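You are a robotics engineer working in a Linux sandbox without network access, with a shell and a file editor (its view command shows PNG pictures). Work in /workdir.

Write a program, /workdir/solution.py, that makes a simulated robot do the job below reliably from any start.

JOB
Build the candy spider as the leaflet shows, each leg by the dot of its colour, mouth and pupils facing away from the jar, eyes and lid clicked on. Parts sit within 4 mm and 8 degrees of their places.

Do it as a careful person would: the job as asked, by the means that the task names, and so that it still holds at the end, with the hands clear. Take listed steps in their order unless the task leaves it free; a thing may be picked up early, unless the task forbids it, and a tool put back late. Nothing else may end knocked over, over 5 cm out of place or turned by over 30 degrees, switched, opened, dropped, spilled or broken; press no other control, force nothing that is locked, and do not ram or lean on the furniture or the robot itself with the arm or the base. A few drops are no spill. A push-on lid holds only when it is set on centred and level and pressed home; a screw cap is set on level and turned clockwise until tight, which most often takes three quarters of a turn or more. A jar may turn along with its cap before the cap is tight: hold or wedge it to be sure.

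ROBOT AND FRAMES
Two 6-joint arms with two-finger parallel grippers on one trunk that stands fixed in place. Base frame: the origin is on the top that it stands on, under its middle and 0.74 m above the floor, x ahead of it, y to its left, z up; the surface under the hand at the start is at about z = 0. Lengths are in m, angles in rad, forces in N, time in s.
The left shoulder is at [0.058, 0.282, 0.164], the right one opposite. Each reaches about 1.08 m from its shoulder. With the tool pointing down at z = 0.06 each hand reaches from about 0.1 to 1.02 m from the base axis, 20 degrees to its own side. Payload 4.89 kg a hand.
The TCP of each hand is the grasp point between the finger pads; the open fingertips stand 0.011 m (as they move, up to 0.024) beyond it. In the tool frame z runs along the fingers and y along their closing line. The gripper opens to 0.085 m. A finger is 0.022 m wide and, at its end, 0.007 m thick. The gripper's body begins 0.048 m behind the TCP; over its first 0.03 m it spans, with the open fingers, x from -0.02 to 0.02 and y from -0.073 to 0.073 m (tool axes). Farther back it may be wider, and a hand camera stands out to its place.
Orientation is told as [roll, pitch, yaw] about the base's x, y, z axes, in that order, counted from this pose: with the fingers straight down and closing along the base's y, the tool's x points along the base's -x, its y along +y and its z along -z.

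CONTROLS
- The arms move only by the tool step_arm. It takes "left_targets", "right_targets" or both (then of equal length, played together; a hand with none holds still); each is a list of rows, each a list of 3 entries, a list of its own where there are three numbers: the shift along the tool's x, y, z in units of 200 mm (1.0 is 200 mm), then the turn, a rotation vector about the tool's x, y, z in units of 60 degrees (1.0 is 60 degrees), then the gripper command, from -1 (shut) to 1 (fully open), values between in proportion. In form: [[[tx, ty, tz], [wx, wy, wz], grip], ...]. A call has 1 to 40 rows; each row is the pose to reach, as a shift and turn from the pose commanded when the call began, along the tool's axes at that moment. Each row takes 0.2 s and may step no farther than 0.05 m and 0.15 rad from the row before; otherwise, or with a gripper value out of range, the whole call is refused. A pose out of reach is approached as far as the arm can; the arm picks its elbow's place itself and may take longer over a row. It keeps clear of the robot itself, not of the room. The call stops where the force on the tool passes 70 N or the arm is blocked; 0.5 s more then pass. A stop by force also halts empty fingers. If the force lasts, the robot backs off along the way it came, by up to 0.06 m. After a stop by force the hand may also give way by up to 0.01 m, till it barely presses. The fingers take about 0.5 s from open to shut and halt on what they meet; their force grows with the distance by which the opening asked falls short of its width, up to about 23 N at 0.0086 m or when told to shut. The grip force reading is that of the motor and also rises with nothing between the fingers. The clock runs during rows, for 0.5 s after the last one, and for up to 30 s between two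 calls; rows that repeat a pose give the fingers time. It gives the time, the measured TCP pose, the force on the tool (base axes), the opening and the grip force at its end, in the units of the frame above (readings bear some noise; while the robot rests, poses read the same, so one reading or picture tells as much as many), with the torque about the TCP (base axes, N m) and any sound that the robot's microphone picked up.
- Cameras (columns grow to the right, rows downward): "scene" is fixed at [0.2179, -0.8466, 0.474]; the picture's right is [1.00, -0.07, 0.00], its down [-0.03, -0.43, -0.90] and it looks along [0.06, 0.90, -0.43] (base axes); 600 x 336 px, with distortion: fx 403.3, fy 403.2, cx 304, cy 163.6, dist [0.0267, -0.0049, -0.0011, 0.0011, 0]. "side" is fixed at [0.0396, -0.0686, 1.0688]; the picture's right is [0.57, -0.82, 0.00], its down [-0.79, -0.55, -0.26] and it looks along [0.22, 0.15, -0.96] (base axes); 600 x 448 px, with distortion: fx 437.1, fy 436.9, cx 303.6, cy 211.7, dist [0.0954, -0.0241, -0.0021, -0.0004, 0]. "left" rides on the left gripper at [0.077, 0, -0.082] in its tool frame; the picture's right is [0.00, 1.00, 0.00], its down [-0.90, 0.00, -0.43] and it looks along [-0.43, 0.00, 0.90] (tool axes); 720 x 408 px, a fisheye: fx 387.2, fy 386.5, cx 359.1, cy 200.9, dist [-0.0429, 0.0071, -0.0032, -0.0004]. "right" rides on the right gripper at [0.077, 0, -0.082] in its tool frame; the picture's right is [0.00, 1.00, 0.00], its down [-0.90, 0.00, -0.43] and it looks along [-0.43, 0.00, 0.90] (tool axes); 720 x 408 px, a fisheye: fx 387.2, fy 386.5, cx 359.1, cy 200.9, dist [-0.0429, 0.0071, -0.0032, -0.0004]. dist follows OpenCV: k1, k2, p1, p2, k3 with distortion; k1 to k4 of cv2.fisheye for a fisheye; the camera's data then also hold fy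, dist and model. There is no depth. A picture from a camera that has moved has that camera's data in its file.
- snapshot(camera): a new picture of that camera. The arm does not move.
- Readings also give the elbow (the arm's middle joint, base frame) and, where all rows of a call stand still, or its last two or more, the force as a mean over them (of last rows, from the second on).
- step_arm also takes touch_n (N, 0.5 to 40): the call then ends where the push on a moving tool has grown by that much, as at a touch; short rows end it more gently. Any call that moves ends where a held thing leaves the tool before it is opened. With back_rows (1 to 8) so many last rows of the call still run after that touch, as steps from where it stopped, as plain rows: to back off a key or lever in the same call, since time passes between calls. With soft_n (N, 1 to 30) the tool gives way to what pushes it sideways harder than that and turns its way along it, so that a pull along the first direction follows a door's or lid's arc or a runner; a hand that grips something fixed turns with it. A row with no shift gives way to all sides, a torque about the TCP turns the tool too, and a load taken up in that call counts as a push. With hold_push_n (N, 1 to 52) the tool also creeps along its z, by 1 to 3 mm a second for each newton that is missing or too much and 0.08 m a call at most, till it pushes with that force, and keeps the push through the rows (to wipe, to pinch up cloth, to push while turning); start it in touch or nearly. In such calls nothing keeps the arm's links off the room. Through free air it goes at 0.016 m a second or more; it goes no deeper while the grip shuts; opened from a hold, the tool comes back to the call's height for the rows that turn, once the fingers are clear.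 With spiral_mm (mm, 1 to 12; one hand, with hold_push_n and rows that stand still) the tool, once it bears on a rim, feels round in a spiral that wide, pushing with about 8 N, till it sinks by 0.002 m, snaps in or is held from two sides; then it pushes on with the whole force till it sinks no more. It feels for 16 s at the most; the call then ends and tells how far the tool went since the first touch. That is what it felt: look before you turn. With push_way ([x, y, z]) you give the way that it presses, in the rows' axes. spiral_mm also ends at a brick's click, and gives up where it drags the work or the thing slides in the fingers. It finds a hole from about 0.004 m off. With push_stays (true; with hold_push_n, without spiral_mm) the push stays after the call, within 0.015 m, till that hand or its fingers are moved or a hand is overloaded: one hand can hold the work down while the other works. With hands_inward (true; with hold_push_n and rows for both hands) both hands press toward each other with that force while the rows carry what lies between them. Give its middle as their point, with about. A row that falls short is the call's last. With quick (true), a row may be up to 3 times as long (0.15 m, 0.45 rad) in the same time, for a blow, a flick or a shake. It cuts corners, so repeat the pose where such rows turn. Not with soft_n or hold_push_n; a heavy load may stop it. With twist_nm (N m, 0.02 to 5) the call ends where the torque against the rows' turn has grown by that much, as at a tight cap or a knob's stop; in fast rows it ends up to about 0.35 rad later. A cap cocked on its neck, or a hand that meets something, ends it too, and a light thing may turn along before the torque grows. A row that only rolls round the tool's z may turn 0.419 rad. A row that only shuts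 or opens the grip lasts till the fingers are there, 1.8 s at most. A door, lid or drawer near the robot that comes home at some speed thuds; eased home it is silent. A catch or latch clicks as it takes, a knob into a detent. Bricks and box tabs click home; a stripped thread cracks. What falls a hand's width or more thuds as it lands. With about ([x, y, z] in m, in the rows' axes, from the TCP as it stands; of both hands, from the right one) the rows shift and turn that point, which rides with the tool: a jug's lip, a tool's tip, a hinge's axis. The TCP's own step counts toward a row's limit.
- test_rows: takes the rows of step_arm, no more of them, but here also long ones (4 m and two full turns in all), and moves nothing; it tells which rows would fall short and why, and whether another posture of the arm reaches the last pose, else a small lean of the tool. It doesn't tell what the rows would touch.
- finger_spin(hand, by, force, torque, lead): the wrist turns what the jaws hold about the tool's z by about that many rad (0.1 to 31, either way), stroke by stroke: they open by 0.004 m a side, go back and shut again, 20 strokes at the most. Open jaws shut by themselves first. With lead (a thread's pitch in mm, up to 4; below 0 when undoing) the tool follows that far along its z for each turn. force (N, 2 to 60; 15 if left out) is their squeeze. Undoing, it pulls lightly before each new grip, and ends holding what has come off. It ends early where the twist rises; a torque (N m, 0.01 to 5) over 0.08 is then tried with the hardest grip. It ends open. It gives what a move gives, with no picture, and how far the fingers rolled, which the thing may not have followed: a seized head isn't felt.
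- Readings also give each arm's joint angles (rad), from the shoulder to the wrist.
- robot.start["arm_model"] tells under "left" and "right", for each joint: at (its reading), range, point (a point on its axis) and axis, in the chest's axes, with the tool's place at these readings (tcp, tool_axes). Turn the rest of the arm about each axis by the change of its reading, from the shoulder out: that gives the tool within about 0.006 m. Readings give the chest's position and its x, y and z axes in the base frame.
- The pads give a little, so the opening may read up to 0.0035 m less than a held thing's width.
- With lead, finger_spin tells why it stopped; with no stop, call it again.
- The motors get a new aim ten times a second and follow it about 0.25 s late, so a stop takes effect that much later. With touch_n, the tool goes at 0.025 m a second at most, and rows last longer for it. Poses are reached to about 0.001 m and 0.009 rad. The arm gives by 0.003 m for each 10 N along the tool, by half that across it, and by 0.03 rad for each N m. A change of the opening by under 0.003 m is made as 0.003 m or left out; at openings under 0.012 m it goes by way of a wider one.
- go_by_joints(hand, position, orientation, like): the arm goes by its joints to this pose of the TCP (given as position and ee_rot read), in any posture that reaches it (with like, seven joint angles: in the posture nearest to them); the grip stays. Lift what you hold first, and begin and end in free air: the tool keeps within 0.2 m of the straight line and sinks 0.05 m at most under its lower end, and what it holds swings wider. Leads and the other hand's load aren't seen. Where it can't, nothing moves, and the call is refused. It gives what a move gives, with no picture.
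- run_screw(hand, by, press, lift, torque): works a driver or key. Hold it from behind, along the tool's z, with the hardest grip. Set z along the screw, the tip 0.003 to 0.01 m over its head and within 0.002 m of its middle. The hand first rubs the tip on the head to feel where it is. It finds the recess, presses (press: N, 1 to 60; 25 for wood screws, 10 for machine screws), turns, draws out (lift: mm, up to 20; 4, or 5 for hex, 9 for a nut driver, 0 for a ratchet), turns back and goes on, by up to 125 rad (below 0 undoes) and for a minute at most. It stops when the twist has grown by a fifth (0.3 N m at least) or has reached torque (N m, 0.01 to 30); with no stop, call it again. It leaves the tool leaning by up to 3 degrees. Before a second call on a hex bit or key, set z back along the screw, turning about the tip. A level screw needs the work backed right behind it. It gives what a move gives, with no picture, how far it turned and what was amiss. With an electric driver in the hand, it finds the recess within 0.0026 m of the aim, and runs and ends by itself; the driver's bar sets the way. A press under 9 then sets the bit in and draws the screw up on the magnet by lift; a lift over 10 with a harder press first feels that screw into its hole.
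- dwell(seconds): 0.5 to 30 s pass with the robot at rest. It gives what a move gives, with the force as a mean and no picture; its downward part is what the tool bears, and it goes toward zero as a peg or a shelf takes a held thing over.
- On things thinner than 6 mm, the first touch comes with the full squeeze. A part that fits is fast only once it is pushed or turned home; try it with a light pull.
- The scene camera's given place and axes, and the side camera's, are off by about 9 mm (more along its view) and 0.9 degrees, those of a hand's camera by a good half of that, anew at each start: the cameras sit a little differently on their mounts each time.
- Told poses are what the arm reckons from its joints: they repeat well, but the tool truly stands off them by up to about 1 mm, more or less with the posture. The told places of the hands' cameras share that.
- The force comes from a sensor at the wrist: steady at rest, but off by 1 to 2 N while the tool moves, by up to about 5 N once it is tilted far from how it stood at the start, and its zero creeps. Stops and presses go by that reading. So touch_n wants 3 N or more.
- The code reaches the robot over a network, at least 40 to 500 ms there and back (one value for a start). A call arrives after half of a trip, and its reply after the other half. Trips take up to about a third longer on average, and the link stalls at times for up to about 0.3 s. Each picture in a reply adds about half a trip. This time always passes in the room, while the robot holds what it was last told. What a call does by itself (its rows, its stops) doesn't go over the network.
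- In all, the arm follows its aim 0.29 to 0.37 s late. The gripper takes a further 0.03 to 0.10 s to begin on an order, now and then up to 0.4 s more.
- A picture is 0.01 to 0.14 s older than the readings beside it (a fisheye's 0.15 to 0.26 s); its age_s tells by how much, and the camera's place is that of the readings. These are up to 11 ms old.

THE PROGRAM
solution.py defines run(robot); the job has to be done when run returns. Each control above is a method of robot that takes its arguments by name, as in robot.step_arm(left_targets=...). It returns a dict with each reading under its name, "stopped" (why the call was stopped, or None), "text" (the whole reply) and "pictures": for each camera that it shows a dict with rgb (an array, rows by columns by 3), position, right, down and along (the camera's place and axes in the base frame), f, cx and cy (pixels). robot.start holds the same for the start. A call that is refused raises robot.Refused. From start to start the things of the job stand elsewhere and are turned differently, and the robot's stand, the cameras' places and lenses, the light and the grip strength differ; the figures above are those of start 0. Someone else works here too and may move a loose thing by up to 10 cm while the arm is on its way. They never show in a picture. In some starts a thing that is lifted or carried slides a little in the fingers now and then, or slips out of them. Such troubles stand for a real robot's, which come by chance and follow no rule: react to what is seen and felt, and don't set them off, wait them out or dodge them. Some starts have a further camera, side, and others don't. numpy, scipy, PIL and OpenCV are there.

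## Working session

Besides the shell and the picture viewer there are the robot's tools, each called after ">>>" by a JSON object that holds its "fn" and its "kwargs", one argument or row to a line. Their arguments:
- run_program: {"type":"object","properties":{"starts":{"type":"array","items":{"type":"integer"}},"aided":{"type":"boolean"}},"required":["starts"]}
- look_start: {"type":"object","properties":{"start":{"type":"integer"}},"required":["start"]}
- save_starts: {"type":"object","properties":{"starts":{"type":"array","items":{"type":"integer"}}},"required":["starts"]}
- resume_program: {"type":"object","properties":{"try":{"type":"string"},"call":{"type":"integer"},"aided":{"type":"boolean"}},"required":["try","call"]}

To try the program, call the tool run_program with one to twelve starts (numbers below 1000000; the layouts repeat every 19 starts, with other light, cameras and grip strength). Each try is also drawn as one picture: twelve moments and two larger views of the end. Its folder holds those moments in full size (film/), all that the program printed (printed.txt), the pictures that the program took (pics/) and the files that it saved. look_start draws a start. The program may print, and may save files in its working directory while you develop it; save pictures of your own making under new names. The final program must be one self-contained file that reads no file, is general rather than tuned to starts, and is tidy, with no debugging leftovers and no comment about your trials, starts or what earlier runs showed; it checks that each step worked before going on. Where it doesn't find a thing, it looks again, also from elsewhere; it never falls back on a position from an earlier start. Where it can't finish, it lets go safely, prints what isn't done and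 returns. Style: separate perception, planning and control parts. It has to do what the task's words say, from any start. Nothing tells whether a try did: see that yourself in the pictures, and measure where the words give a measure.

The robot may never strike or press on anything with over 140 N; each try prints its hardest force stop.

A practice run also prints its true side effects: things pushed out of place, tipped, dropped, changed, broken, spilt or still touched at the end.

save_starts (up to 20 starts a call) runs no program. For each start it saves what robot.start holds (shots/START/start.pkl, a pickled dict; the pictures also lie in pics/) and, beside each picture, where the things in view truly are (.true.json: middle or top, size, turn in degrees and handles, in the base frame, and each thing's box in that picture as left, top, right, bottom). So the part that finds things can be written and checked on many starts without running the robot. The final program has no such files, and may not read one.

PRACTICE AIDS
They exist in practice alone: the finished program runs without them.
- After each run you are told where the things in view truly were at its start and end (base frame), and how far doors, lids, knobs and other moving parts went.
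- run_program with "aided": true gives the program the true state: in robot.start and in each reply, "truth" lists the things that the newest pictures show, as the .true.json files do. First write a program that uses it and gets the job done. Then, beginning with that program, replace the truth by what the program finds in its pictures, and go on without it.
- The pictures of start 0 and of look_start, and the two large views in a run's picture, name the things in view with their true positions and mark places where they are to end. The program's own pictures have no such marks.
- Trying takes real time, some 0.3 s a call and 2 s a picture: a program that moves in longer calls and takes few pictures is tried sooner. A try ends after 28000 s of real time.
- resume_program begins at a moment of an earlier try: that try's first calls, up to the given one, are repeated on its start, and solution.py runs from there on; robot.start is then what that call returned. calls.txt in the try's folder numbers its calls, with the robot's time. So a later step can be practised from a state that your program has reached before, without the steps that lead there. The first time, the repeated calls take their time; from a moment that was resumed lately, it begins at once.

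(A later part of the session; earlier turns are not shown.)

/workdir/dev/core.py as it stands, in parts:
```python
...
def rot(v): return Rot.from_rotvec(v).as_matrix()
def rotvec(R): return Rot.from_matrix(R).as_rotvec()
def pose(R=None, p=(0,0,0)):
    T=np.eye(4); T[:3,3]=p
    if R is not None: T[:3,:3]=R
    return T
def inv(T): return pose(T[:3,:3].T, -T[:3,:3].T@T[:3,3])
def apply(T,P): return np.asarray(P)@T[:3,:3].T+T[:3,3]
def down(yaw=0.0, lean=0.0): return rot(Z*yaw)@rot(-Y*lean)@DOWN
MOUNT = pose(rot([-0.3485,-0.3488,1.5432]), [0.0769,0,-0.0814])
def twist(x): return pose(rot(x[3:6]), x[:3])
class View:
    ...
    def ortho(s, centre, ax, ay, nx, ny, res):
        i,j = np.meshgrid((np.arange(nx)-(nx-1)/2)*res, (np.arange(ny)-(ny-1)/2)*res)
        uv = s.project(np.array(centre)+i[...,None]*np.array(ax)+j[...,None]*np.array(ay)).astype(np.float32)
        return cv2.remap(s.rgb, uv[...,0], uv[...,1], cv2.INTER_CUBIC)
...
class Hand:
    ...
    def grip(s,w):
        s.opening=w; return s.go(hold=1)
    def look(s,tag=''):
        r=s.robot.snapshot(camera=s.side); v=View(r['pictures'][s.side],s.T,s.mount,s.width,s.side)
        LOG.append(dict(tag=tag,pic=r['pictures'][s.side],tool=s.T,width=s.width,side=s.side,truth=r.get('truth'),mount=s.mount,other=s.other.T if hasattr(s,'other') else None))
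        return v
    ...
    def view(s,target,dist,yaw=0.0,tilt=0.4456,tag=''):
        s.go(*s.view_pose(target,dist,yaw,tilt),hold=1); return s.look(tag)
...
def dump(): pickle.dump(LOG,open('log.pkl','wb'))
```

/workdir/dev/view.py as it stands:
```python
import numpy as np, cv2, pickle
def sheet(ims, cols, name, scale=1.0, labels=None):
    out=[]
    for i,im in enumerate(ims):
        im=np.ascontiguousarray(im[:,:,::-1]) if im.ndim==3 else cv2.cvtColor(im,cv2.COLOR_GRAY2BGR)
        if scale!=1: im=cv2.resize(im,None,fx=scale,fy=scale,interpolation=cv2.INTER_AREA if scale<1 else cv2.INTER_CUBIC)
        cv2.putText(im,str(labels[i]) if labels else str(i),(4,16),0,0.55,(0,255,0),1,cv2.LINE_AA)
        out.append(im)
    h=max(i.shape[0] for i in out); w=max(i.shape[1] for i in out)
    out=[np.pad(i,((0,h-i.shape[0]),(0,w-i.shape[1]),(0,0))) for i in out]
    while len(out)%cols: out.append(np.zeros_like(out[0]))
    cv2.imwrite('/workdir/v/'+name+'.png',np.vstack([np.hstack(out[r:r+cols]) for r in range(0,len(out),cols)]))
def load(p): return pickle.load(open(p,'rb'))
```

>>> {"fn": "run_program", "kwargs": {
  "starts": [1],
  "aided": true
}}

```text
start 1: the program ran to its end; ended at 359 s after 216 calls; force stops 0; side effects: none; picture: runs/007_start1/film.png
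truly, at the start (base frame, m): spider body middle [0.368, -0.01, 0.017], turned -90.0 degrees; long spider leg middle [0.264, 0.22, 0.051], turned 90.0 degrees; short spider leg middle [0.264, -0.23, 0.044], turned -90.0 degrees; short spider leg middle [0.324, -0.23, 0.044], turned -90.0 degrees; long spider leg middle [0.324, 0.22, 0.051], turned 90.0 degrees; long spider leg middle [0.384, 0.22, 0.051], turned 90.0 degrees; short spider leg middle [0.384, -0.23, 0.044], turned -90.0 degrees; short spider leg middle [0.444, -0.23, 0.044], turned -90.0 degrees; long spider leg middle [0.444, 0.22, 0.051], turned 90.0 degrees; spider head middle [0.222, 0.32, 0.04], turned 91.0 degrees; globe jar middle [0.514, -0.291, 0.044], turned 14.0 degrees; googly eye middle [0.39, 0.412, 0.017], turned 73.0 degrees; googly eye middle [0.531, 0.327, 0.017], turned 179.0 degrees; cobweb lid middle [0.338, -0.415, 0.014], turned 50.0 degrees; candy spider leaflet middle [0.644, -0.01, 0.133], turned -90.0 degrees; spider board middle [0.374, -0.01, 0.014], turned -90.0 degrees
truly, at the end (base frame, m): spider body middle [0.369, -0.01, 0.017], turned -90.0 degrees; long spider leg middle [0.264, 0.22, 0.051], turned 90.0 degrees; short spider leg middle [0.264, -0.23, 0.044], turned -90.0 degrees; short spider leg middle [0.324, -0.23, 0.044], turned -90.0 degrees; long spider leg middle [0.324, 0.22, 0.051], turned 90.0 degrees; long spider leg middle [0.385, 0.22, 0.051], turned 89.0 degrees; short spider leg middle [0.384, -0.23, 0.044], turned -90.0 degrees; short spider leg middle [0.444, -0.23, 0.044], turned -90.0 degrees; long spider leg middle [0.444, 0.22, 0.051], turned 90.0 degrees; spider head middle [0.222, 0.32, 0.04], turned 91.0 degrees; globe jar middle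 [0.514, -0.291, 0.044], turned 13.0 degrees; googly eye middle [0.39, 0.412, 0.017], turned 73.0 degrees; googly eye middle [0.531, 0.326, 0.017], turned 179.0 degrees; cobweb lid middle [0.338, -0.415, 0.014], turned 50.0 degrees; spider board middle [0.374, -0.01, 0.014], turned -90.0 degrees
.1 [0.4193 0.2499 0.2513] [-0.003, -0.503, -1.565] F [ 0.4 -0.6 -1.2] M [-0.05  0.06 -0.03] w 0.0852 0.1   
left t=315.3 [0.4002 0.0709 0.2217] [-0.005, -1.054, -1.571] F [ 0.1 -1.  -2.2] M [-0.27  0.   -0.03] w 0.0852 0.1   
right t=317.9 [ 0.4006 -0.0192  0.2002] [0.002, -0.003, 0.799] F [-0.7 -0.7  0.1] M [ 0.08 -0.13  0.  ] w 0.0 22.7   
right t=320.6 [ 0.3999 -0.0196  0.1998] [-0.004, 0.002, 1.569] F [-0.3 -0.7 -0.1] M [ 0.09 -0.04  0.01] w 0.0 22.6   
right t=325.4 [ 0.3998 -0.02    0.1996] [-0.003, 0.002, -0.801] F [-0.5 -0.4 -0.4] M [ 0.06 -0.07  0.  ] w 0.0 23.1   
right t=328.0 [ 0.4    -0.0203  0.2006] [0.002, -0.003, -1.568] F [-0.4 -0.8  0.2] M [ 0.12 -0.06  0.01] w 0.0 22.9   
right t=334.1 [ 0.3995 -0.0205  0.1997] [0.0, -0.602, 1.567] F [-1.1 -0.1  1.1] M [-0.06 -0.15 -0.07] w 0.0 23.3   
right t=337.7 [ 0.4002 -0.0193  0.2   ] [-0.002, 0.0, 0.003] F [-0.4 -0.6  0. ] M [ 0.06 -0.04  0.01] w 0.0 23.3   
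left t=339.6 [0.419  0.2503 0.2499] [0.002, -0.508, -1.565] F [ 0.4 -0.7 -1.3] M [-0.02  0.01 -0.04] w 0.0852 0.0   
left t=342.9 [0.451  0.4996 0.3013] [0.003, 0.001, -0.005] F [ 0.9 -0.7 -0.3] M [0.09 0.12 0.01] w 0.0852 0.1   
right t=345.4 [0.247  0.2715 0.201 ] [-0.003, -0.002, 0.005] F [-0.4 -0.9  0.1] M [ 0.14 -0.07 -0.01] w 0.0 23.1  ['right hand out of reach, approached as far as the arm can: row 8 (row 8: the arm would meet the other arm; short by 0.012 m and 0.0 rad)'] 
   SHORT [0.222 0.32  0.2  ]
right t=346.7 [0.2383 0.3083 0.2352] [0.003, 0.0, -0.009] F [-0.4 -1.   0.4] M [ 0.14 -0.08  0.01] w 0.0 23.1   
right t=347.8 [0.2381 0.3095 0.2257] [0.002, 0.009, -0.009] F [-0.1 -0.8  0.3] M [ 0.12 -0.01  0.02] w 0.0 23.3   
right t=348.9 [0.238  0.3095 0.2259] [-0.003, -0.002, 0.0] F [-0.1 -1.   0.4] M [ 0.16 -0.03  0.03] w 0.0 23.2   
right t=350.0 [0.2383 0.3086 0.2249] [-0.003, -0.002, 0.0] F [-0.2 -0.9  0.5] M [ 0.13 -0.03  0.02] w 0.0 23.2   
right t=351.1 [0.2381 0.3097 0.226 ] [-0.007, 0.007, -0.009] F [-0.1 -1.   0.6] M [ 0.16 -0.02 -0.01] w 0.0 23.3   
right t=353.2 [0.2373 0.3095 0.2048] [-0.007, 0.007, -0.009] F [-0.5 -0.5  0.6] M [ 0.1  -0.09  0.03] w 0.0 23.3   {'touch_n': 5}
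right t=355.3 [0.2373 0.3095 0.2047] [-0.005, 0.007, -0.009] F [-0.3 -0.3  0.4] M [ 0.05 -0.06  0.03] w 0.0708 0.0   
right t=356.8 [0.2373 0.3087 0.3045] [-0.005, 0.007, -0.009] F [-0.5 -0.7 -0.2] M [ 0.09 -0.05  0.01] w 0.0708 0.1   
right t=358.4 [0.2217 0.3202 0.2504] [-0.002, 0.001, 0.0] F [-0.8 -0.7  0.3] M [ 0.11 -0.12  0.  ] w 0.0708 0.0
```

```bash
cd /workdir; grep -B1 SHORT runs/007_start1/printed.txt | cut -c1-260; grep -E "w 0.0[0-9]* 2[0-9]" runs/007_start1/printed.txt | awk '{for(i=1;i<=NF;i++) if($i=="w") print $(i+1)}' | uniq -c | tr '\n' ' '; python3 -c "
import sys; sys.path.insert(0,'dev')
from view import *
o=load('runs/007_start1/log.pkl')
print([(i,s['tag']) for i,s in enumerate(o)])
S=[s for s in o if s['side']=='left' and s['tag']!='head']
sheet([s['pic']['rgb'][20:380,200:520][::-1,::-1] for s in S],7,'a',0.9)
S=[s for s in o if s['side']=='right' and s['tag'].endswith(('own','grip')) and 'head' not in s['tag']]
sheet([s['pic']['rgb'][60:408,180:540] for s in S],5,'b',1)
"
```

```text
right t=173.8 [0.5309 0.3259 0.194 ] [0.005, -0.004, -0.003] F [-0.6 -0.8 -0.4] M [ 0.12 -0.1   0.  ] w 0.0448 0.1  ['right hand out of reach, approached as far as the arm can: row 2 (row 2: joint 3 at its end (1 is at the shoulder); short by 0.018 m and 0.0 r
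   SHORT [0.531 0.327 0.25 ]
--
right t=299.0 [0.2378 0.3092 0.2055] [-0.003, 0.002, -0.005] F [-0.6 -0.7 -0.5] M [ 0.13 -0.08  0.02] w 0.0324 0.0  ['right hand out of reach, approached as far as the arm can: row 5 (row 5: the arm would meet the other arm; short by 0.02 m and 0.0 rad)'] 
   SHORT [0.222 0.32  0.2  ]
--
right t=301.8 [0.238  0.3091 0.2056] [-0.002, 0.002, -0.005] F [-0.7 -0.4 -0.2] M [ 0.07 -0.1   0.02] w 0.0704 0.0  ['right hand out of reach, approached as far as the arm can: row 1 (row 1: the arm would meet the other arm; short by 0.02 m and 0.0 rad)'] 
   SHORT [0.222 0.32  0.048]
--
right t=306.8 [0.2319 0.3138 0.2221] [-0.002, 0.002, -0.005] F [-0.4 -1.   0.3] M [ 0.13 -0.06  0.  ] w 0.0 23.0  ['right hand out of reach, approached as far as the arm can: row 1 (row 1: the arm would meet the other arm; short by 0.025 m and 0.0 rad)'] 
   SHORT [0.222 0.32  0.2  ]
--
right t=345.4 [0.247  0.2715 0.201 ] [-0.003, -0.002, 0.005] F [-0.4 -0.9  0.1] M [ 0.14 -0.07 -0.01] w 0.0 23.1  ['right hand out of reach, approached as far as the arm can: row 8 (row 8: the arm would meet the other arm; short by 0.012 m and 0.0 rad)'] 
   SHORT [0.222 0.32  0.2  ]
     17 0.0 [(0, 'lid_pre'), (1, 'lid_grip'), (2, 'lid_own'), (3, 'lid'), (4, 'lid'), (5, 'lid'), (6, 'lid_after'), (7, 'jar_pre'), (8, 'jar_grip'), (9, 'jar_own'), (10, 'jar'), (11, 'jar'), (12, 'jar'), (13, 'jar'), (14, 'jar_after'), (15, 'eye_pre'), (16, 'eye_grip'), (17, 'eye_own'), (18, 'eye'), (19, 'eye'), (20, 'eye'), (21, 'eye'), (22, 'eye'), (23, 'eye'), (24, 'eye_after'), (25, 'short_pre'), (26, 'short_grip'), (27, 'short_own'), (28, 'short'), (29, 'short'), (30, 'short'), (31, 'short'), (32, 'short'), (33, 'short_after'), (34, 'long_pre'), (35, 'long_grip'), (36, 'long_own'), (37, 'long'), (38, 'long'),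 (39, 'long'), (40, 'long'), (41, 'long'), (42, 'long_after'), (43, 'head_pre'), (44, 'head_grip'), (45, 'head_own'), (46, 'head'), (47, 'head'), (48, 'head'), (49, 'head'), (50, 'head'), (51, 'head'), (52, 'head_after')]
```

View /workdir/v/a.png

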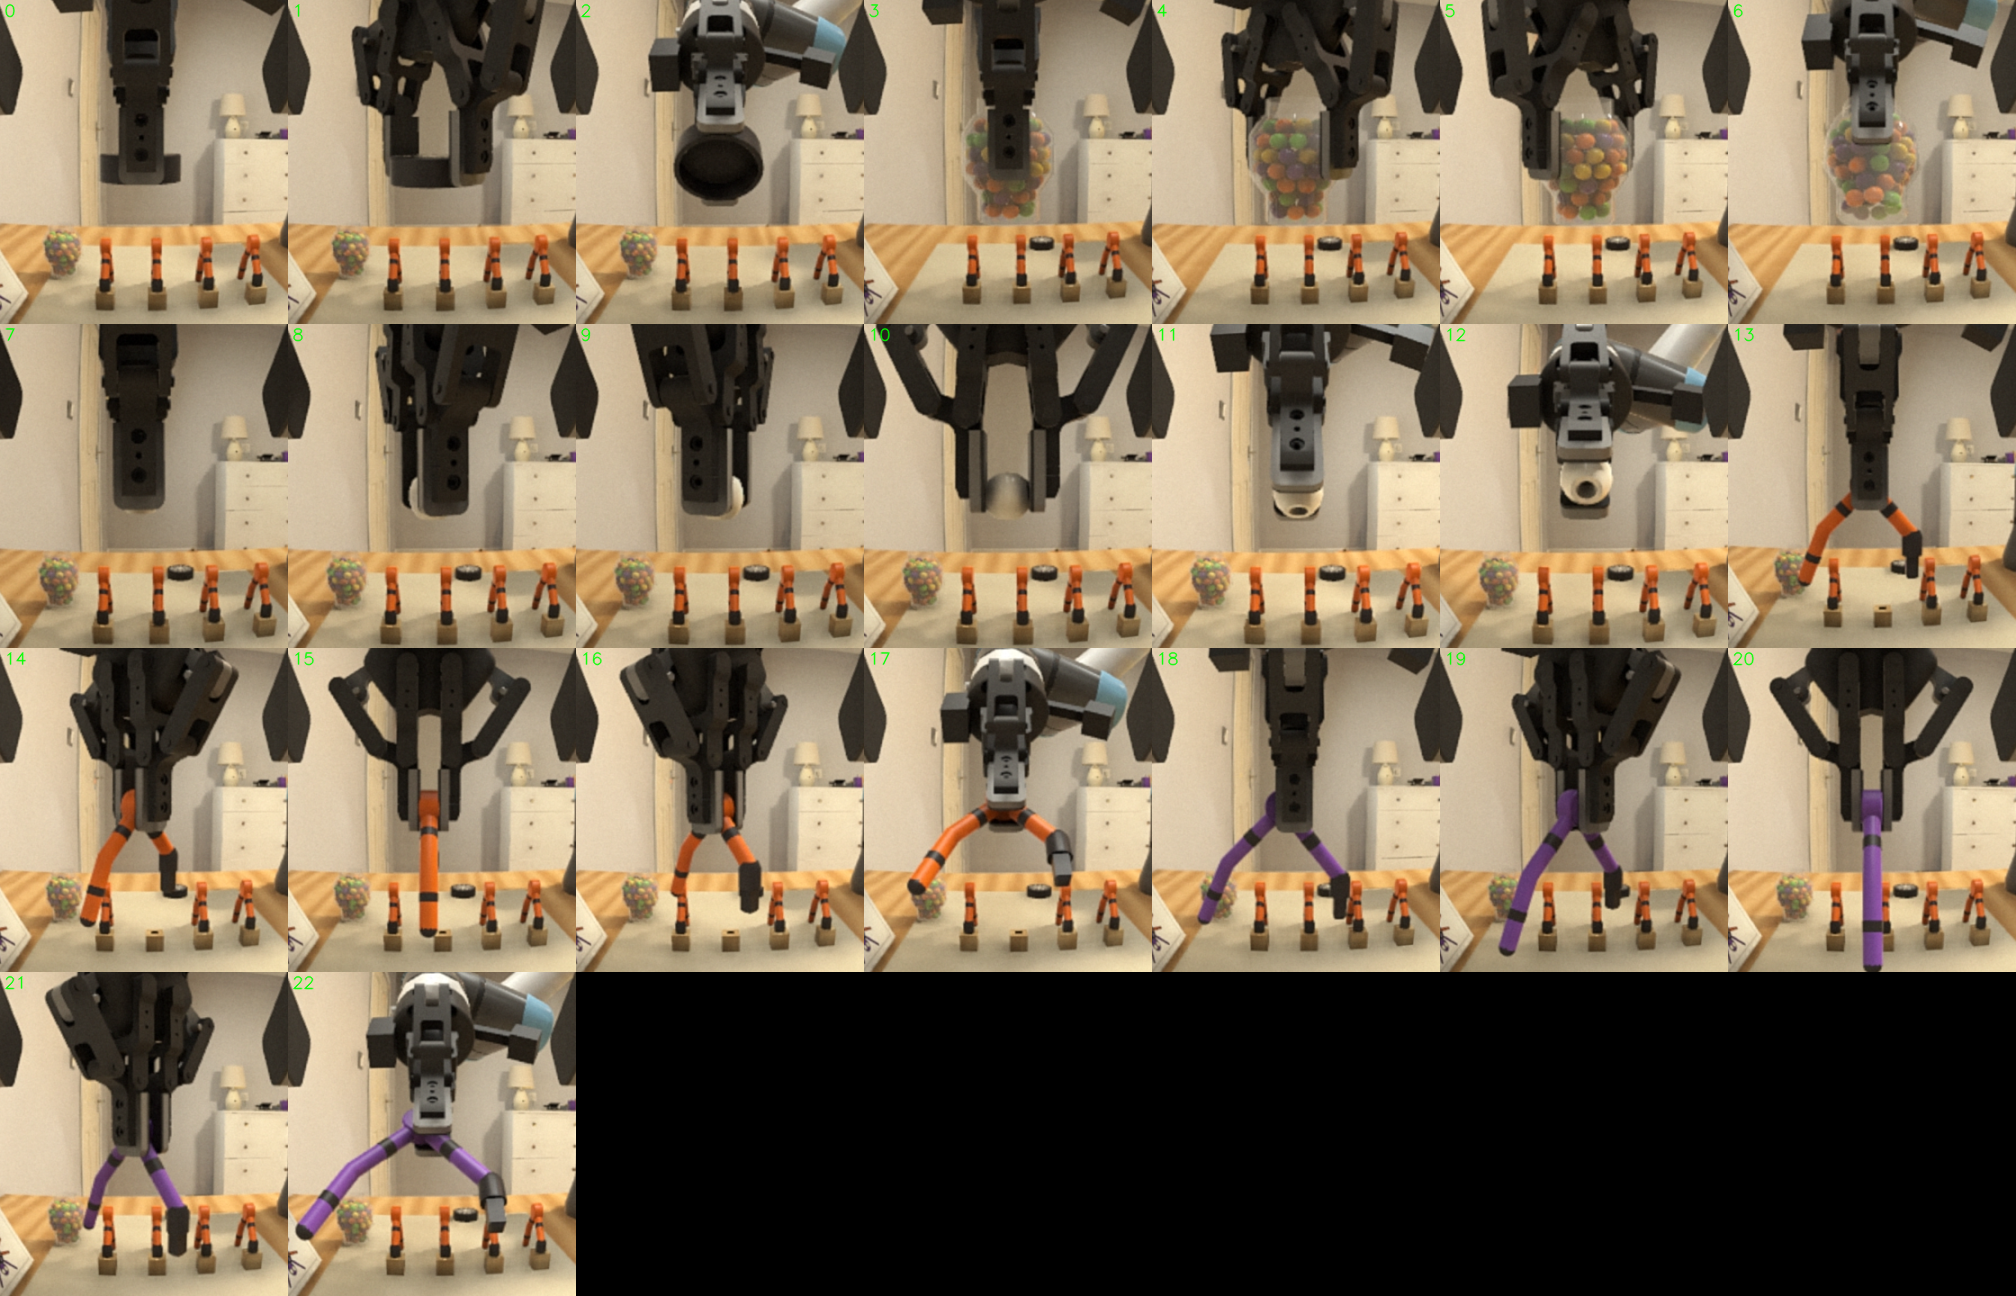

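View /workdir/v/b.png

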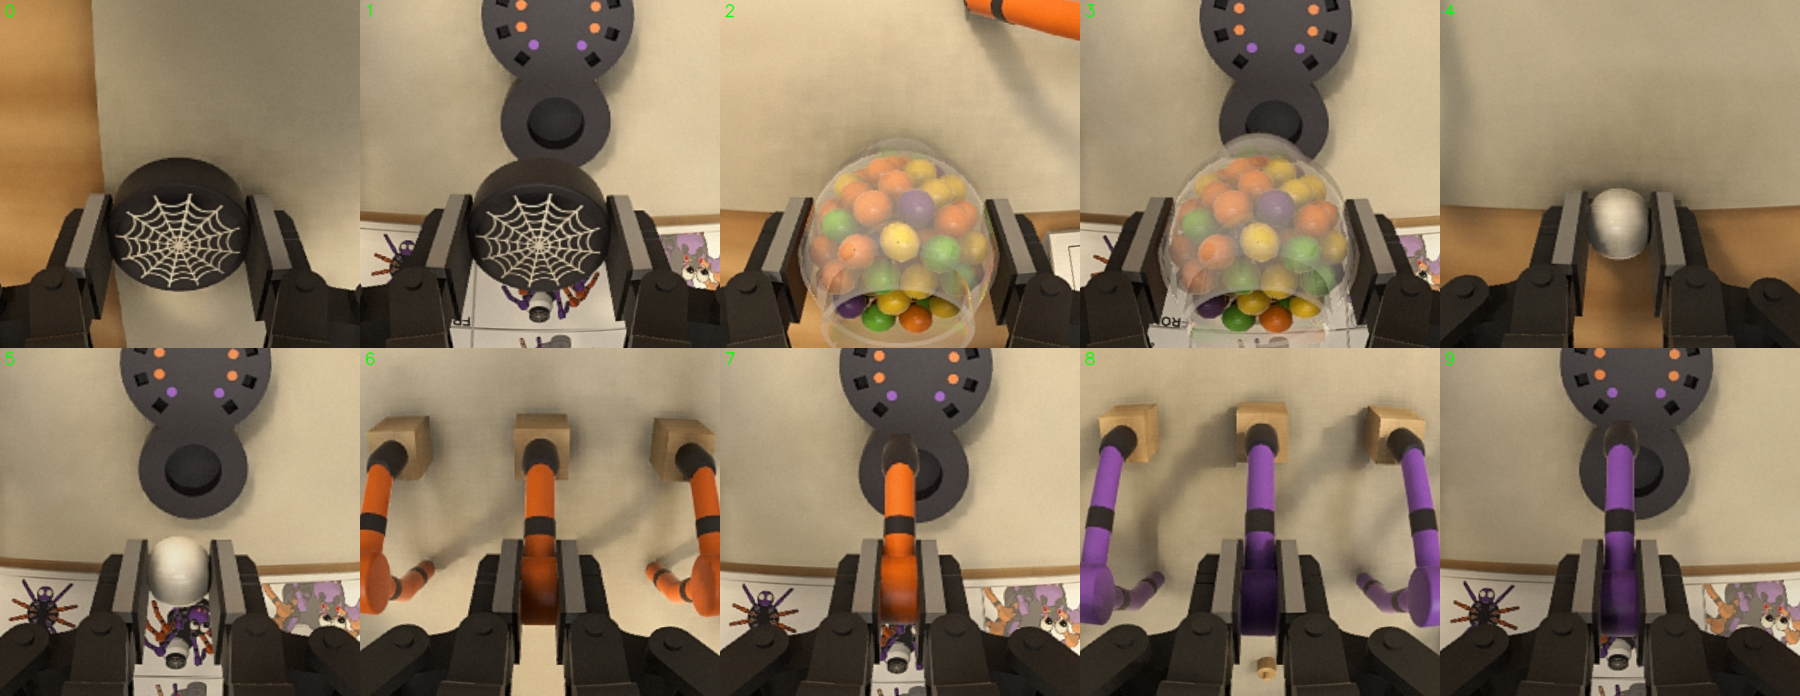

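```bash
cd /workdir && cat >> dev/view.py <<'EOF'
def grid(im,res,step=0.005,cx=0,cy=0):
    im=im.copy(); h,w=im.shape[:2]; ov=im.copy()
    for k in range(-60,61):
        x=int(round((w-1)/2+(k*step-cx)/res)); y=int(round((h-1)/2-(k*step-cy)/res)); col=(0,255,255) if k%2==0 else (0,120,255)
        cv2.line(ov,(x,0),(x,h),col,1); cv2.line(ov,(0,y),(w,y),col,1)
    im=cv2.addWeighted(im,0.8,ov,0.2,0)
    for k in range(-60,61,2):
        x=int(round((w-1)/2+(k*step-cx)/res)); y=int(round((h-1)/2-(k*step-cy)/res))
        cv2.putText(im,str(int(round(k*step*1000))),(x-8,h-4),0,0.4,(255,0,0),1); cv2.putText(im,str(int(round(k*step*1000))),(2,y+4),0,0.4,(255,0,0),1)
    return im
def gam(im,g=0.7): return (255*(im/255.)**g).astype(np.uint8)
EOF
cat > /tmp/m.py <<'EOF'
import sys; sys.path.insert(0,'dev')
from view import *; from core import *
o=load('runs/007_start1/log.pkl')
def V(s): return View(s['pic'],s['tool'],s['mount'],s['width'],s['side'])
out=[]
for i in (28,37):
    s=o[i]; v=V(s); T=s['other']; print(o[i-1]['width'],o[i-2]['tool'][:3,3])
    out.append(grid(gam(v.ortho(apply(T,[0,0,0.04]),-T[:3,0],T[:3,2],900,850,0.00014)),0.00014,cy=-0.04))
sheet(out,2,'a')
out=[]
for i,ax,cz in ((10,0,0.01),(11,None,0.01),(21,1,0.015),(3,0,0.015)):
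    s=o[i]; v=V(s); T=s['other']
    res=0.00014 if i in(10,11) else 0.0001
    out.append(grid(gam(v.ortho(apply(T,[0,0,cz]),X,-Z,640,680,res),0.8),res,cy=-cz))
sheet(out,2,'b')
print([(s['tag'],s['width'],s['tool'][2,3]) for s in o if s['tag'].endswith('grip')])
EOF
python3 /tmp/m.py
```

```text
0.012 [ 0.3838 -0.2216  0.0834]
0.012 [0.3847 0.2048 0.0964]
[('lid_grip', 0.0456, np.float64(0.0299)), ('jar_grip', 0.0572, np.float64(0.0557)), ('eye_grip', 0.022, np.float64(0.034)), ('short_grip', 0.012, np.float64(0.0834)), ('long_grip', 0.012, np.float64(0.0964)), ('head_grip', 0.0, np.float64(0.2055))]
```

View /workdir/v/a.png

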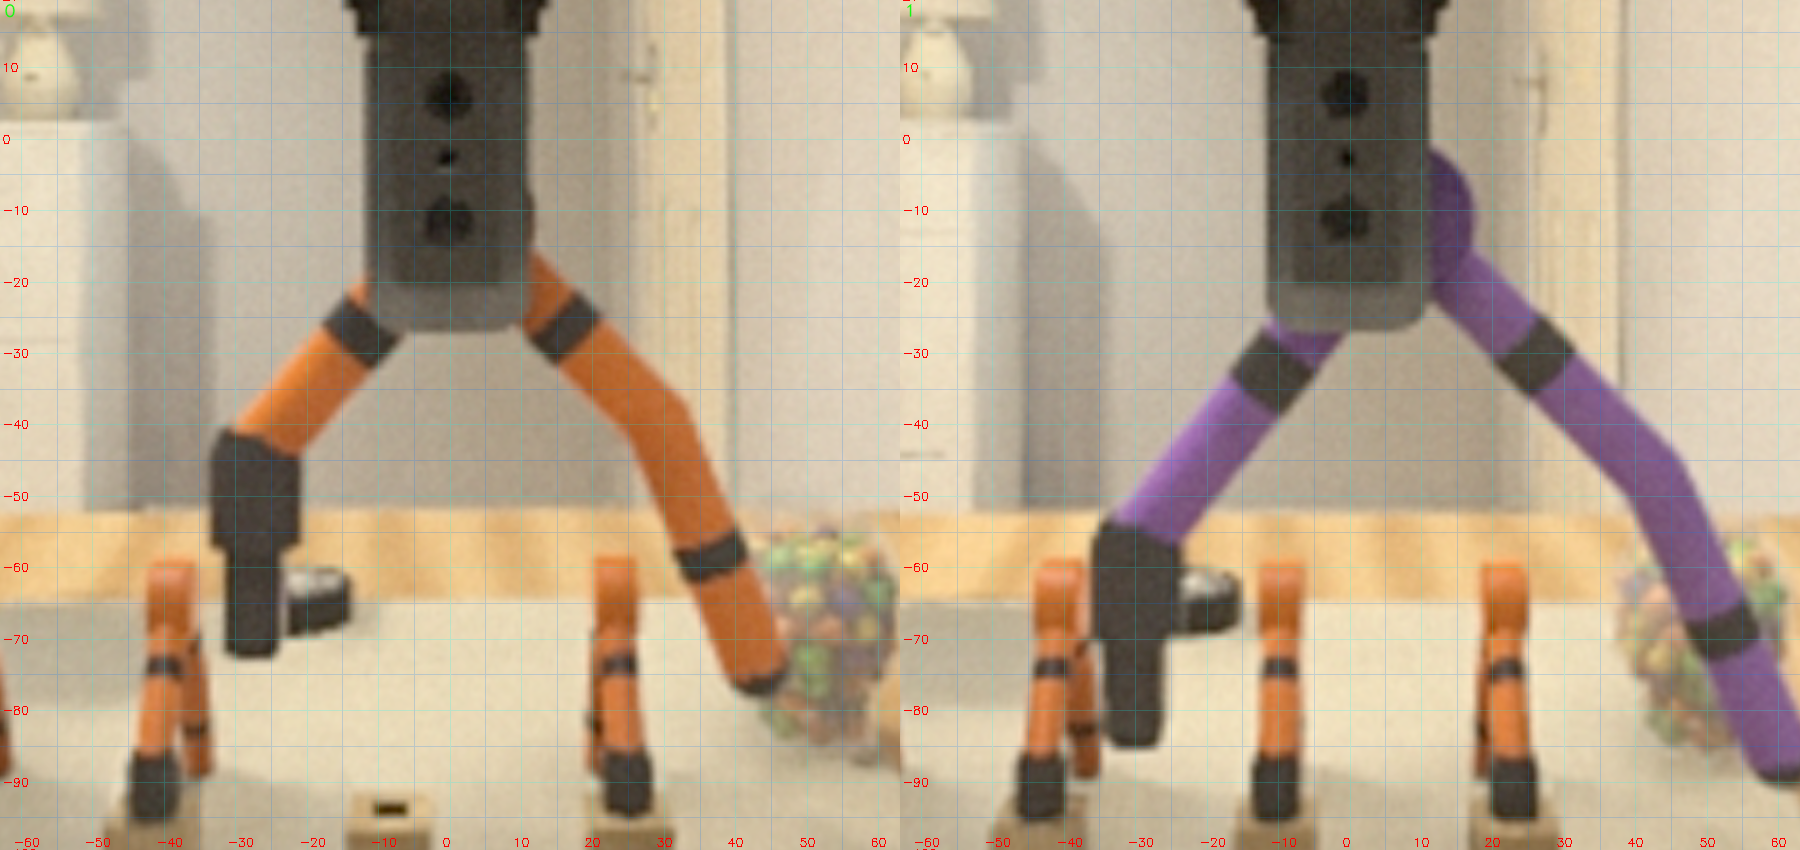

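View /workdir/v/b.png

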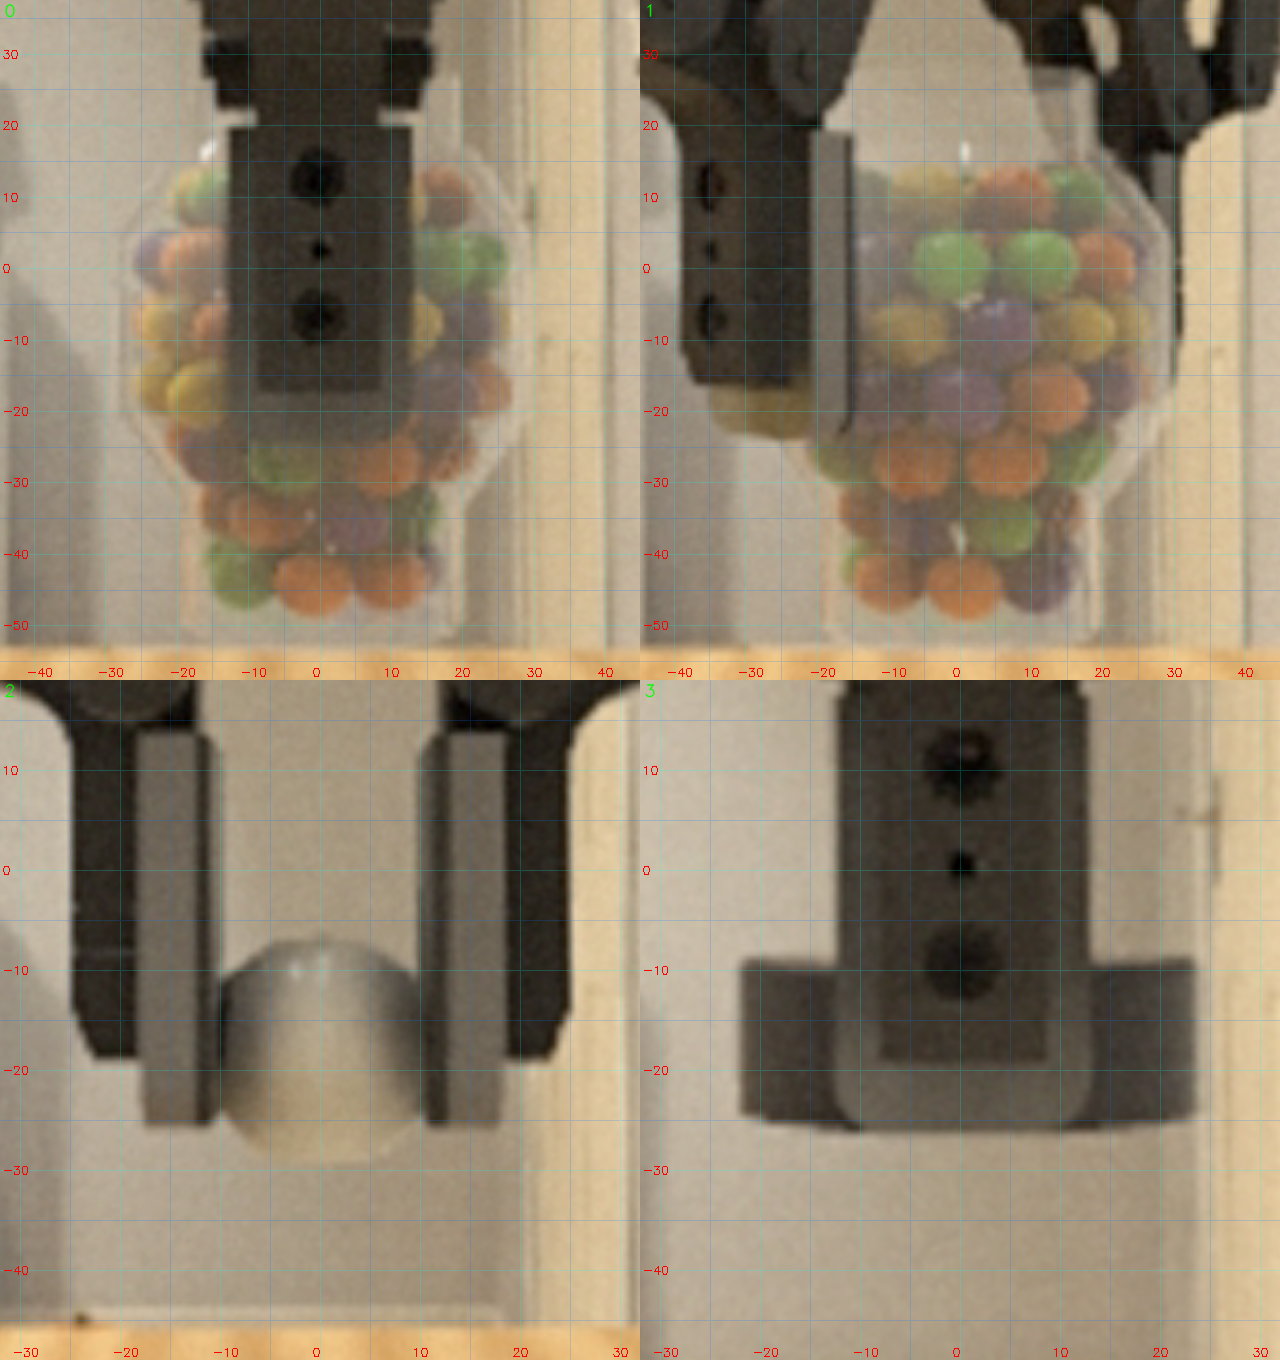

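```bash
cd /workdir && cat dev/core.py > solution.py; cat >> solution.py <<'EOF'
def run(robot):
    L,R=Hand(robot,'left'),Hand(robot,'right'); L.other=R; R.other=L
    try: go(robot,L,R)
    finally: dump()
def row(h,T):
    D=inv(h.T)@T
    return [list(D[:3,3]/0.2), list(rotvec(D[:3,:3])/(np.pi/3)), h.opening/0.0425-1]
def go(robot,L,R):
    L.mount=MOUNT@twist(np.r_[np.array([0.6218,5.7357,3.7112])/1000,np.radians([-0.4891,-0.4147,0.2585])])
    R.mount=MOUNT@twist(np.r_[np.array([-0.512,-1.9337,-2.3114])/1000,np.radians([-0.5207,0.1289,-0.5564])])
    L.go([0.40,0.35,0.35]); R.go([0.35,-0.35,0.35])
    S=np.array([0.40,-0.08,0.16])
    R.go(S,down(0)); L.go([0.42,0.25,0.25],down(-1.57,0.5)); L.view(S+[0,0,0.06],0.32,-1.57,1.5,'gr')
    R.go(S,down(1.571),hold=1)
    for w in (0.085,0.06,0.035,0.012):
        R.grip(w); L.look('gr')
    R.grip(0.085)
    R.go(S,down(0)); R.go([0.35,-0.35,0.35]); L.go([0.42,0.25,0.25],down(-1.57,0.5)); L.go([0.40,0.25,0.3],down(0)); L.grip(0.065)
    rng=np.random.default_rng(0); tests=[]
    def probe(h,n):
        for i in range(n):
            a=rng.uniform(-1.7,0.0); r=rng.uniform(0.15,0.25); p=np.array([0.06+r*np.cos(a),0.42+r*np.sin(a),rng.uniform(0.04,0.12)])
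            ld=rng.uniform(0,2*np.pi); Rl=rot(np.array([np.cos(ld),np.sin(ld),0])*rng.choice([0,0.25,0.5]))
            yaw=rng.uniform(-2.5,2.5); Rt=Rl@down(yaw)
            out=np.array([np.cos(a),np.sin(a),0])
            Ts=[pose(down(yaw/2),(h.p+p+out*0.15)/2+[0,0,0.1]),pose(Rt,p+out*0.15+[0,0,0.05]),pose(Rt,p)]
            t=robot.test_rows(**{h.side+'_targets':[row(h,T) for T in Ts]})['text']
            tests.append(dict(side=h.side,Ts=Ts,text=t,L=L.T,R=R.T,qL=L.q,qR=R.q,w=h.opening))
    probe(L,120)
    H=np.array([0.222,0.32,0.048])
    L.go([0.45,0.5,0.35],down(0.6)); L.go([0.35,0.65,0.4],down(0.9)); R.go([0.35,0.0,0.25],down(0.6)); R.grip(0.065)
    probe(R,120)
    pickle.dump(tests,open('tests.pkl','wb'))
    R.go([0.35,-0.35,0.35],down()); L.go([0.45,0.5,0.35],down(0.6)); L.go([0.40,0.25,0.3],down(0))
EOF
```

```text
(no output)
```

>>> {"fn": "run_program", "kwargs": {
  "starts": [1]
}}

```text
start 1: the program ran to its end; ended at 105 s after 268 calls; force stops 0; side effects: none; picture: runs/008_start1/film.png
truly, at the start (base frame, m): spider body middle [0.368, -0.01, 0.017], turned -90.0 degrees; long spider leg middle [0.264, 0.22, 0.051], turned 90.0 degrees; short spider leg middle [0.264, -0.23, 0.044], turned -90.0 degrees; short spider leg middle [0.324, -0.23, 0.044], turned -90.0 degrees; long spider leg middle [0.324, 0.22, 0.051], turned 90.0 degrees; long spider leg middle [0.384, 0.22, 0.051], turned 90.0 degrees; short spider leg middle [0.384, -0.23, 0.044], turned -90.0 degrees; short spider leg middle [0.444, -0.23, 0.044], turned -90.0 degrees; long spider leg middle [0.444, 0.22, 0.051], turned 90.0 degrees; spider head middle [0.222, 0.32, 0.04], turned 91.0 degrees; globe jar middle [0.514, -0.291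, 0.044], turned 14.0 degrees; googly eye middle [0.39, 0.412, 0.017], turned 73.0 degrees; googly eye middle [0.531, 0.327, 0.017], turned 179.0 degrees; cobweb lid middle [0.338, -0.415, 0.014], turned 50.0 degrees; candy spider leaflet middle [0.644, -0.01, 0.133], turned -90.0 degrees; spider board middle [0.374, -0.01, 0.014], turned -90.0 degrees
truly, at the end (base frame, m): spider body middle [0.368, -0.01, 0.017], turned -90.0 degrees; long spider leg middle [0.264, 0.22, 0.051], turned 90.0 degrees; short spider leg middle [0.264, -0.23, 0.044], turned -90.0 degrees; short spider leg middle [0.324, -0.23, 0.044], turned -90.0 degrees; long spider leg middle [0.324, 0.22, 0.051], turned 90.0 degrees; long spider leg middle [0.384, 0.22, 0.051], turned 90.0 degrees; short spider leg middle [0.384, -0.23, 0.044], turned -90.0 degrees; short spider leg middle [0.444, -0.23, 0.044], turned -90.0 degrees; long spider leg middle [0.444, 0.22, 0.051], turned 90.0 degrees; spider head middle [0.222, 0.32, 0.04], turned 91.0 degrees; globe jar middle [0.514, -0.291, 0.044], turned 14.0 degrees; googly eye middle [0.39, 0.412, 0.017], turned 73.0 degrees; googly eye middle [0.531, 0.327, 0.017], turned 179.0 degrees; cobweb lid middle [0.338, -0.415, 0.014], turned 50.0 degrees; spider board middle [0.374, -0.01, 0.014], turned -90.0 degrees; candy spider leaflet middle [0.644, -0.01, 0.133], turned -90.0 degrees
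0.002, 0.002] F [-0.1 -0.1 -0.2] M [ 0.   -0.01  0.01] w 0.0852 0.0   
right t=7.6 [ 0.4004 -0.0802  0.1591] [0.0, 0.002, 0.002] F [-0.6 -0.5 -0.2] M [ 0.1  -0.08  0.02] w 0.0852 0.1   
left t=11.0 [0.4198 0.2504 0.2496] [-0.002, -0.497, -1.567] F [-0.1 -0.6 -0.8] M [-0.03 -0.01  0.01] w 0.0852 0.0   
left t=12.9 [0.4    0.1307 0.27  ] [-0.005, -1.051, -1.571] F [-0.9 -0.8 -1.6] M [-0.2  -0.05  0.1 ] w 0.0852 0.0   
right t=17.7 [ 0.3993 -0.0805  0.1604] [0.003, 0.0, 1.567] F [-0.5 -0.3 -0.5] M [ 0.05 -0.09 -0.02] w 0.0852 0.0   
right t=19.0 [ 0.3993 -0.0805  0.1605] [0.003, 0.0, 1.567] F [-0.6 -0.2 -0.7] M [ 0.04 -0.09 -0.01] w 0.0852 0.1   
right t=20.8 [ 0.3993 -0.0805  0.1604] [0.003, 0.0, 1.567] F [-0.7 -0.2 -0.6] M [ 0.04 -0.11 -0.02] w 0.06 0.1   
right t=22.7 [ 0.3993 -0.0805  0.1604] [0.005, 0.0, 1.567] F [-0.7 -0.2 -0.7] M [ 0.04 -0.12 -0.02] w 0.0352 0.1   
right t=24.5 [ 0.3993 -0.0805  0.1603] [0.005, 0.0, 1.567] F [-0.5 -0.2 -0.7] M [ 0.03 -0.09 -0.02] w 0.012 0.1   
right t=26.7 [ 0.3993 -0.0805  0.1603] [0.005, 0.0, 1.567] F [-0.7 -0.3 -0.5] M [ 0.05 -0.12 -0.02] w 0.0852 0.0   
right t=30.0 [ 0.3997 -0.0805  0.1596] [-0.005, -0.002, 0.002] F [-0.4 -0.7 -0.3] M [ 0.1  -0.08 -0.01] w 0.0852 0.0   
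right t=32.5 [ 0.3504 -0.3493  0.3495] [0.0, -0.005, 0.004] F [-0.7 -0.5 -0.3] M [ 0.08 -0.09 -0.02] w 0.0852 0.1   
left t=34.2 [0.4196 0.2502 0.2495] [0.002, -0.508, -1.567] F [ 0.  -1.3 -1.3] M [ 0.05 -0.04  0.  ] w 0.0852 0.0   
left t=37.5 [0.4001 0.2495 0.2996] [0.006, 0.003, 0.002] F [ 0.1 -0.2 -0.1] M [0.02 0.02 0.  ] w 0.0852 0.0   
left t=39.0 [0.4    0.2493 0.2998] [0.006, 0.003, 0.002] F [ 0.1  0.  -0.1] M [-0.01  0.02  0.01] w 0.0652 0.1   
left t=66.6 [0.4504 0.5002 0.3497] [-0.003, 0.003, 0.595] F [ 0.3  0.  -0.2] M [0.   0.03 0.  ] w 0.0652 0.0   
left t=68.5 [0.3491 0.6497 0.399 ] [-0.007, 0.0, 0.899] F [ 0.1 -0.2 -0.1] M [ 0.04  0.01 -0.01] w 0.0652 0.0   
right t=71.2 [ 0.3497 -0.0006  0.2484] [-0.007, 0.003, 0.597] F [-0.5 -0.4  0. ] M [ 0.08 -0.08 -0.01] w 0.0852 0.2   
right t=72.7 [ 0.3504 -0.0008  0.2487] [-0.002, 0.002, 0.597] F [-0.7 -0.4 -0.4] M [ 0.06 -0.09  0.  ] w 0.0652 0.0   
right t=100.9 [ 0.3499 -0.35    0.3504] [0.007, 0.002, 0.002] F [-0.6  0.  -0.2] M [ 0.   -0.09  0.  ] w 0.0652 0.1   
left t=103.0 [0.4507 0.5    0.3494] [0.007, -0.002, 0.604] F [ 0.4  0.  -0.1] M [-0.02  0.06  0.02] w 0.0652 0.1   
left t=105.1 [0.3994 0.2504 0.3   ] [0.005, -0.002, 0.0] F [ 0.1 -0.2 -0.3] M [0.02 0.03 0.01] w 0.0652 0.1
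```

```bash
cd /workdir && cat > /tmp/m.py <<'EOF'
import sys; sys.path.insert(0,'dev')
from view import *; from core import *
o=load('runs/008_start1/log.pkl')
def V(s): return View(s['pic'],s['tool'],s['mount'],s['width'],s['side'])
out=[]
for s in o[:3]+o[4:5]:
    v=V(s); T=s['other']
    out.append(grid(gam(v.ortho(apply(T,[0,0,-0.07]),X,-Z,800,700,0.0003),0.6),0.0003,step=0.01,cy=0.07))
sheet(out,2,'a')
t=load('runs/008_start1/tests.pkl')
import re,collections
print(collections.Counter((x['side'],re.sub(r'[-0-9.]+','#',x['text'])[:190]) for x in t).most_common(20))
EOF
python3 /tmp/m.py
```

```text
[(('left', "left hand would fall short: row # (row #: the arm would meet the robot's body; short by # m and # rad; no clear posture reaches the last pose from here; it does with the tool turned by [#, #"), 62), (('right', 'right hand would fall short: row # (row #: the arm would meet the other arm; short by # m and # rad; no clear posture reaches the last pose from here)'), 52), (('left', 'every row is in reach'), 45), (('right', 'right hand would fall short: row # (row #: the arm would meet the other arm; short by # m and # rad; no clear posture reaches the last pose from here; it does with the tool turned by [#, #, '), 22), (('right', 'right hand would fall short: row #, # (row #: joint # at its end (# is at the shoulder); short by # m and # rad; no clear posture reaches the last pose from here)'), 13), (('right', 'every row is in reach'), 11), (('right', "right hand would fall short: row #, # (row #: the arm would meet the robot's body; short by # m and # rad; another posture of the arm reaches the last pose)"), 8), (('right', 'right hand would fall short: row #, # (row #: the arm would meet the other arm; short by # m and # rad; no clear posture reaches the last pose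 from here)'), 5), (('left', 'left hand would fall short: row #, # (row #: joint # at its end (# is at the shoulder); short by # m and # rad; another posture of the arm reaches the last pose)'), 4), (('right', 'right hand would fall short: row #, # (row #: joint # at its end (# is at the shoulder); short by # m and # rad; no clear posture reaches the last pose from here; it does with the tool turne'), 4), (('left', "left hand would fall short: row # (row #: the arm would meet the robot's body; short by # m and # rad; no clear posture reaches the last pose from here)"), 3), (('left', "left hand would fall short: row # (row #: the arm would meet the robot's body; short by # m and # rad; another posture of the arm reaches the last pose)"), 3), (('right', "right hand would fall short: row # (row #: the arm would meet the robot's body; short by # m and # rad; another posture of the arm reaches the last pose)"), 2), (('right', 'right hand would fall short: row # (row #: joint # at its end (# is at the shoulder); short by # m and # rad; no clear posture reaches the last pose from here)'), 2), (('left', 'left hand would fall short: row #, # (row #: joint # at its end (# is at the shoulder); short by # m and # rad; no clear posture reaches the last pose from here; it does with the tool turned'), 1), (('left', "left hand would fall short: row #, # (row #: the arm would meet the robot's body; short by # m and # rad; no clear posture reaches the last pose from here)"), 1), (('left', "left hand would fall short: row #, # (row #: the arm would meet the robot's body; short by # m and # rad; no clear posture reaches the last pose from here; it does with the tool turned by [#"), 1), (('right', "right hand would fall short: row #, # (row #: the arm would meet the robot's body; short by #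 m and # rad; no clear posture reaches the last pose from here; it does with the tool turned by ["), 1)]
```

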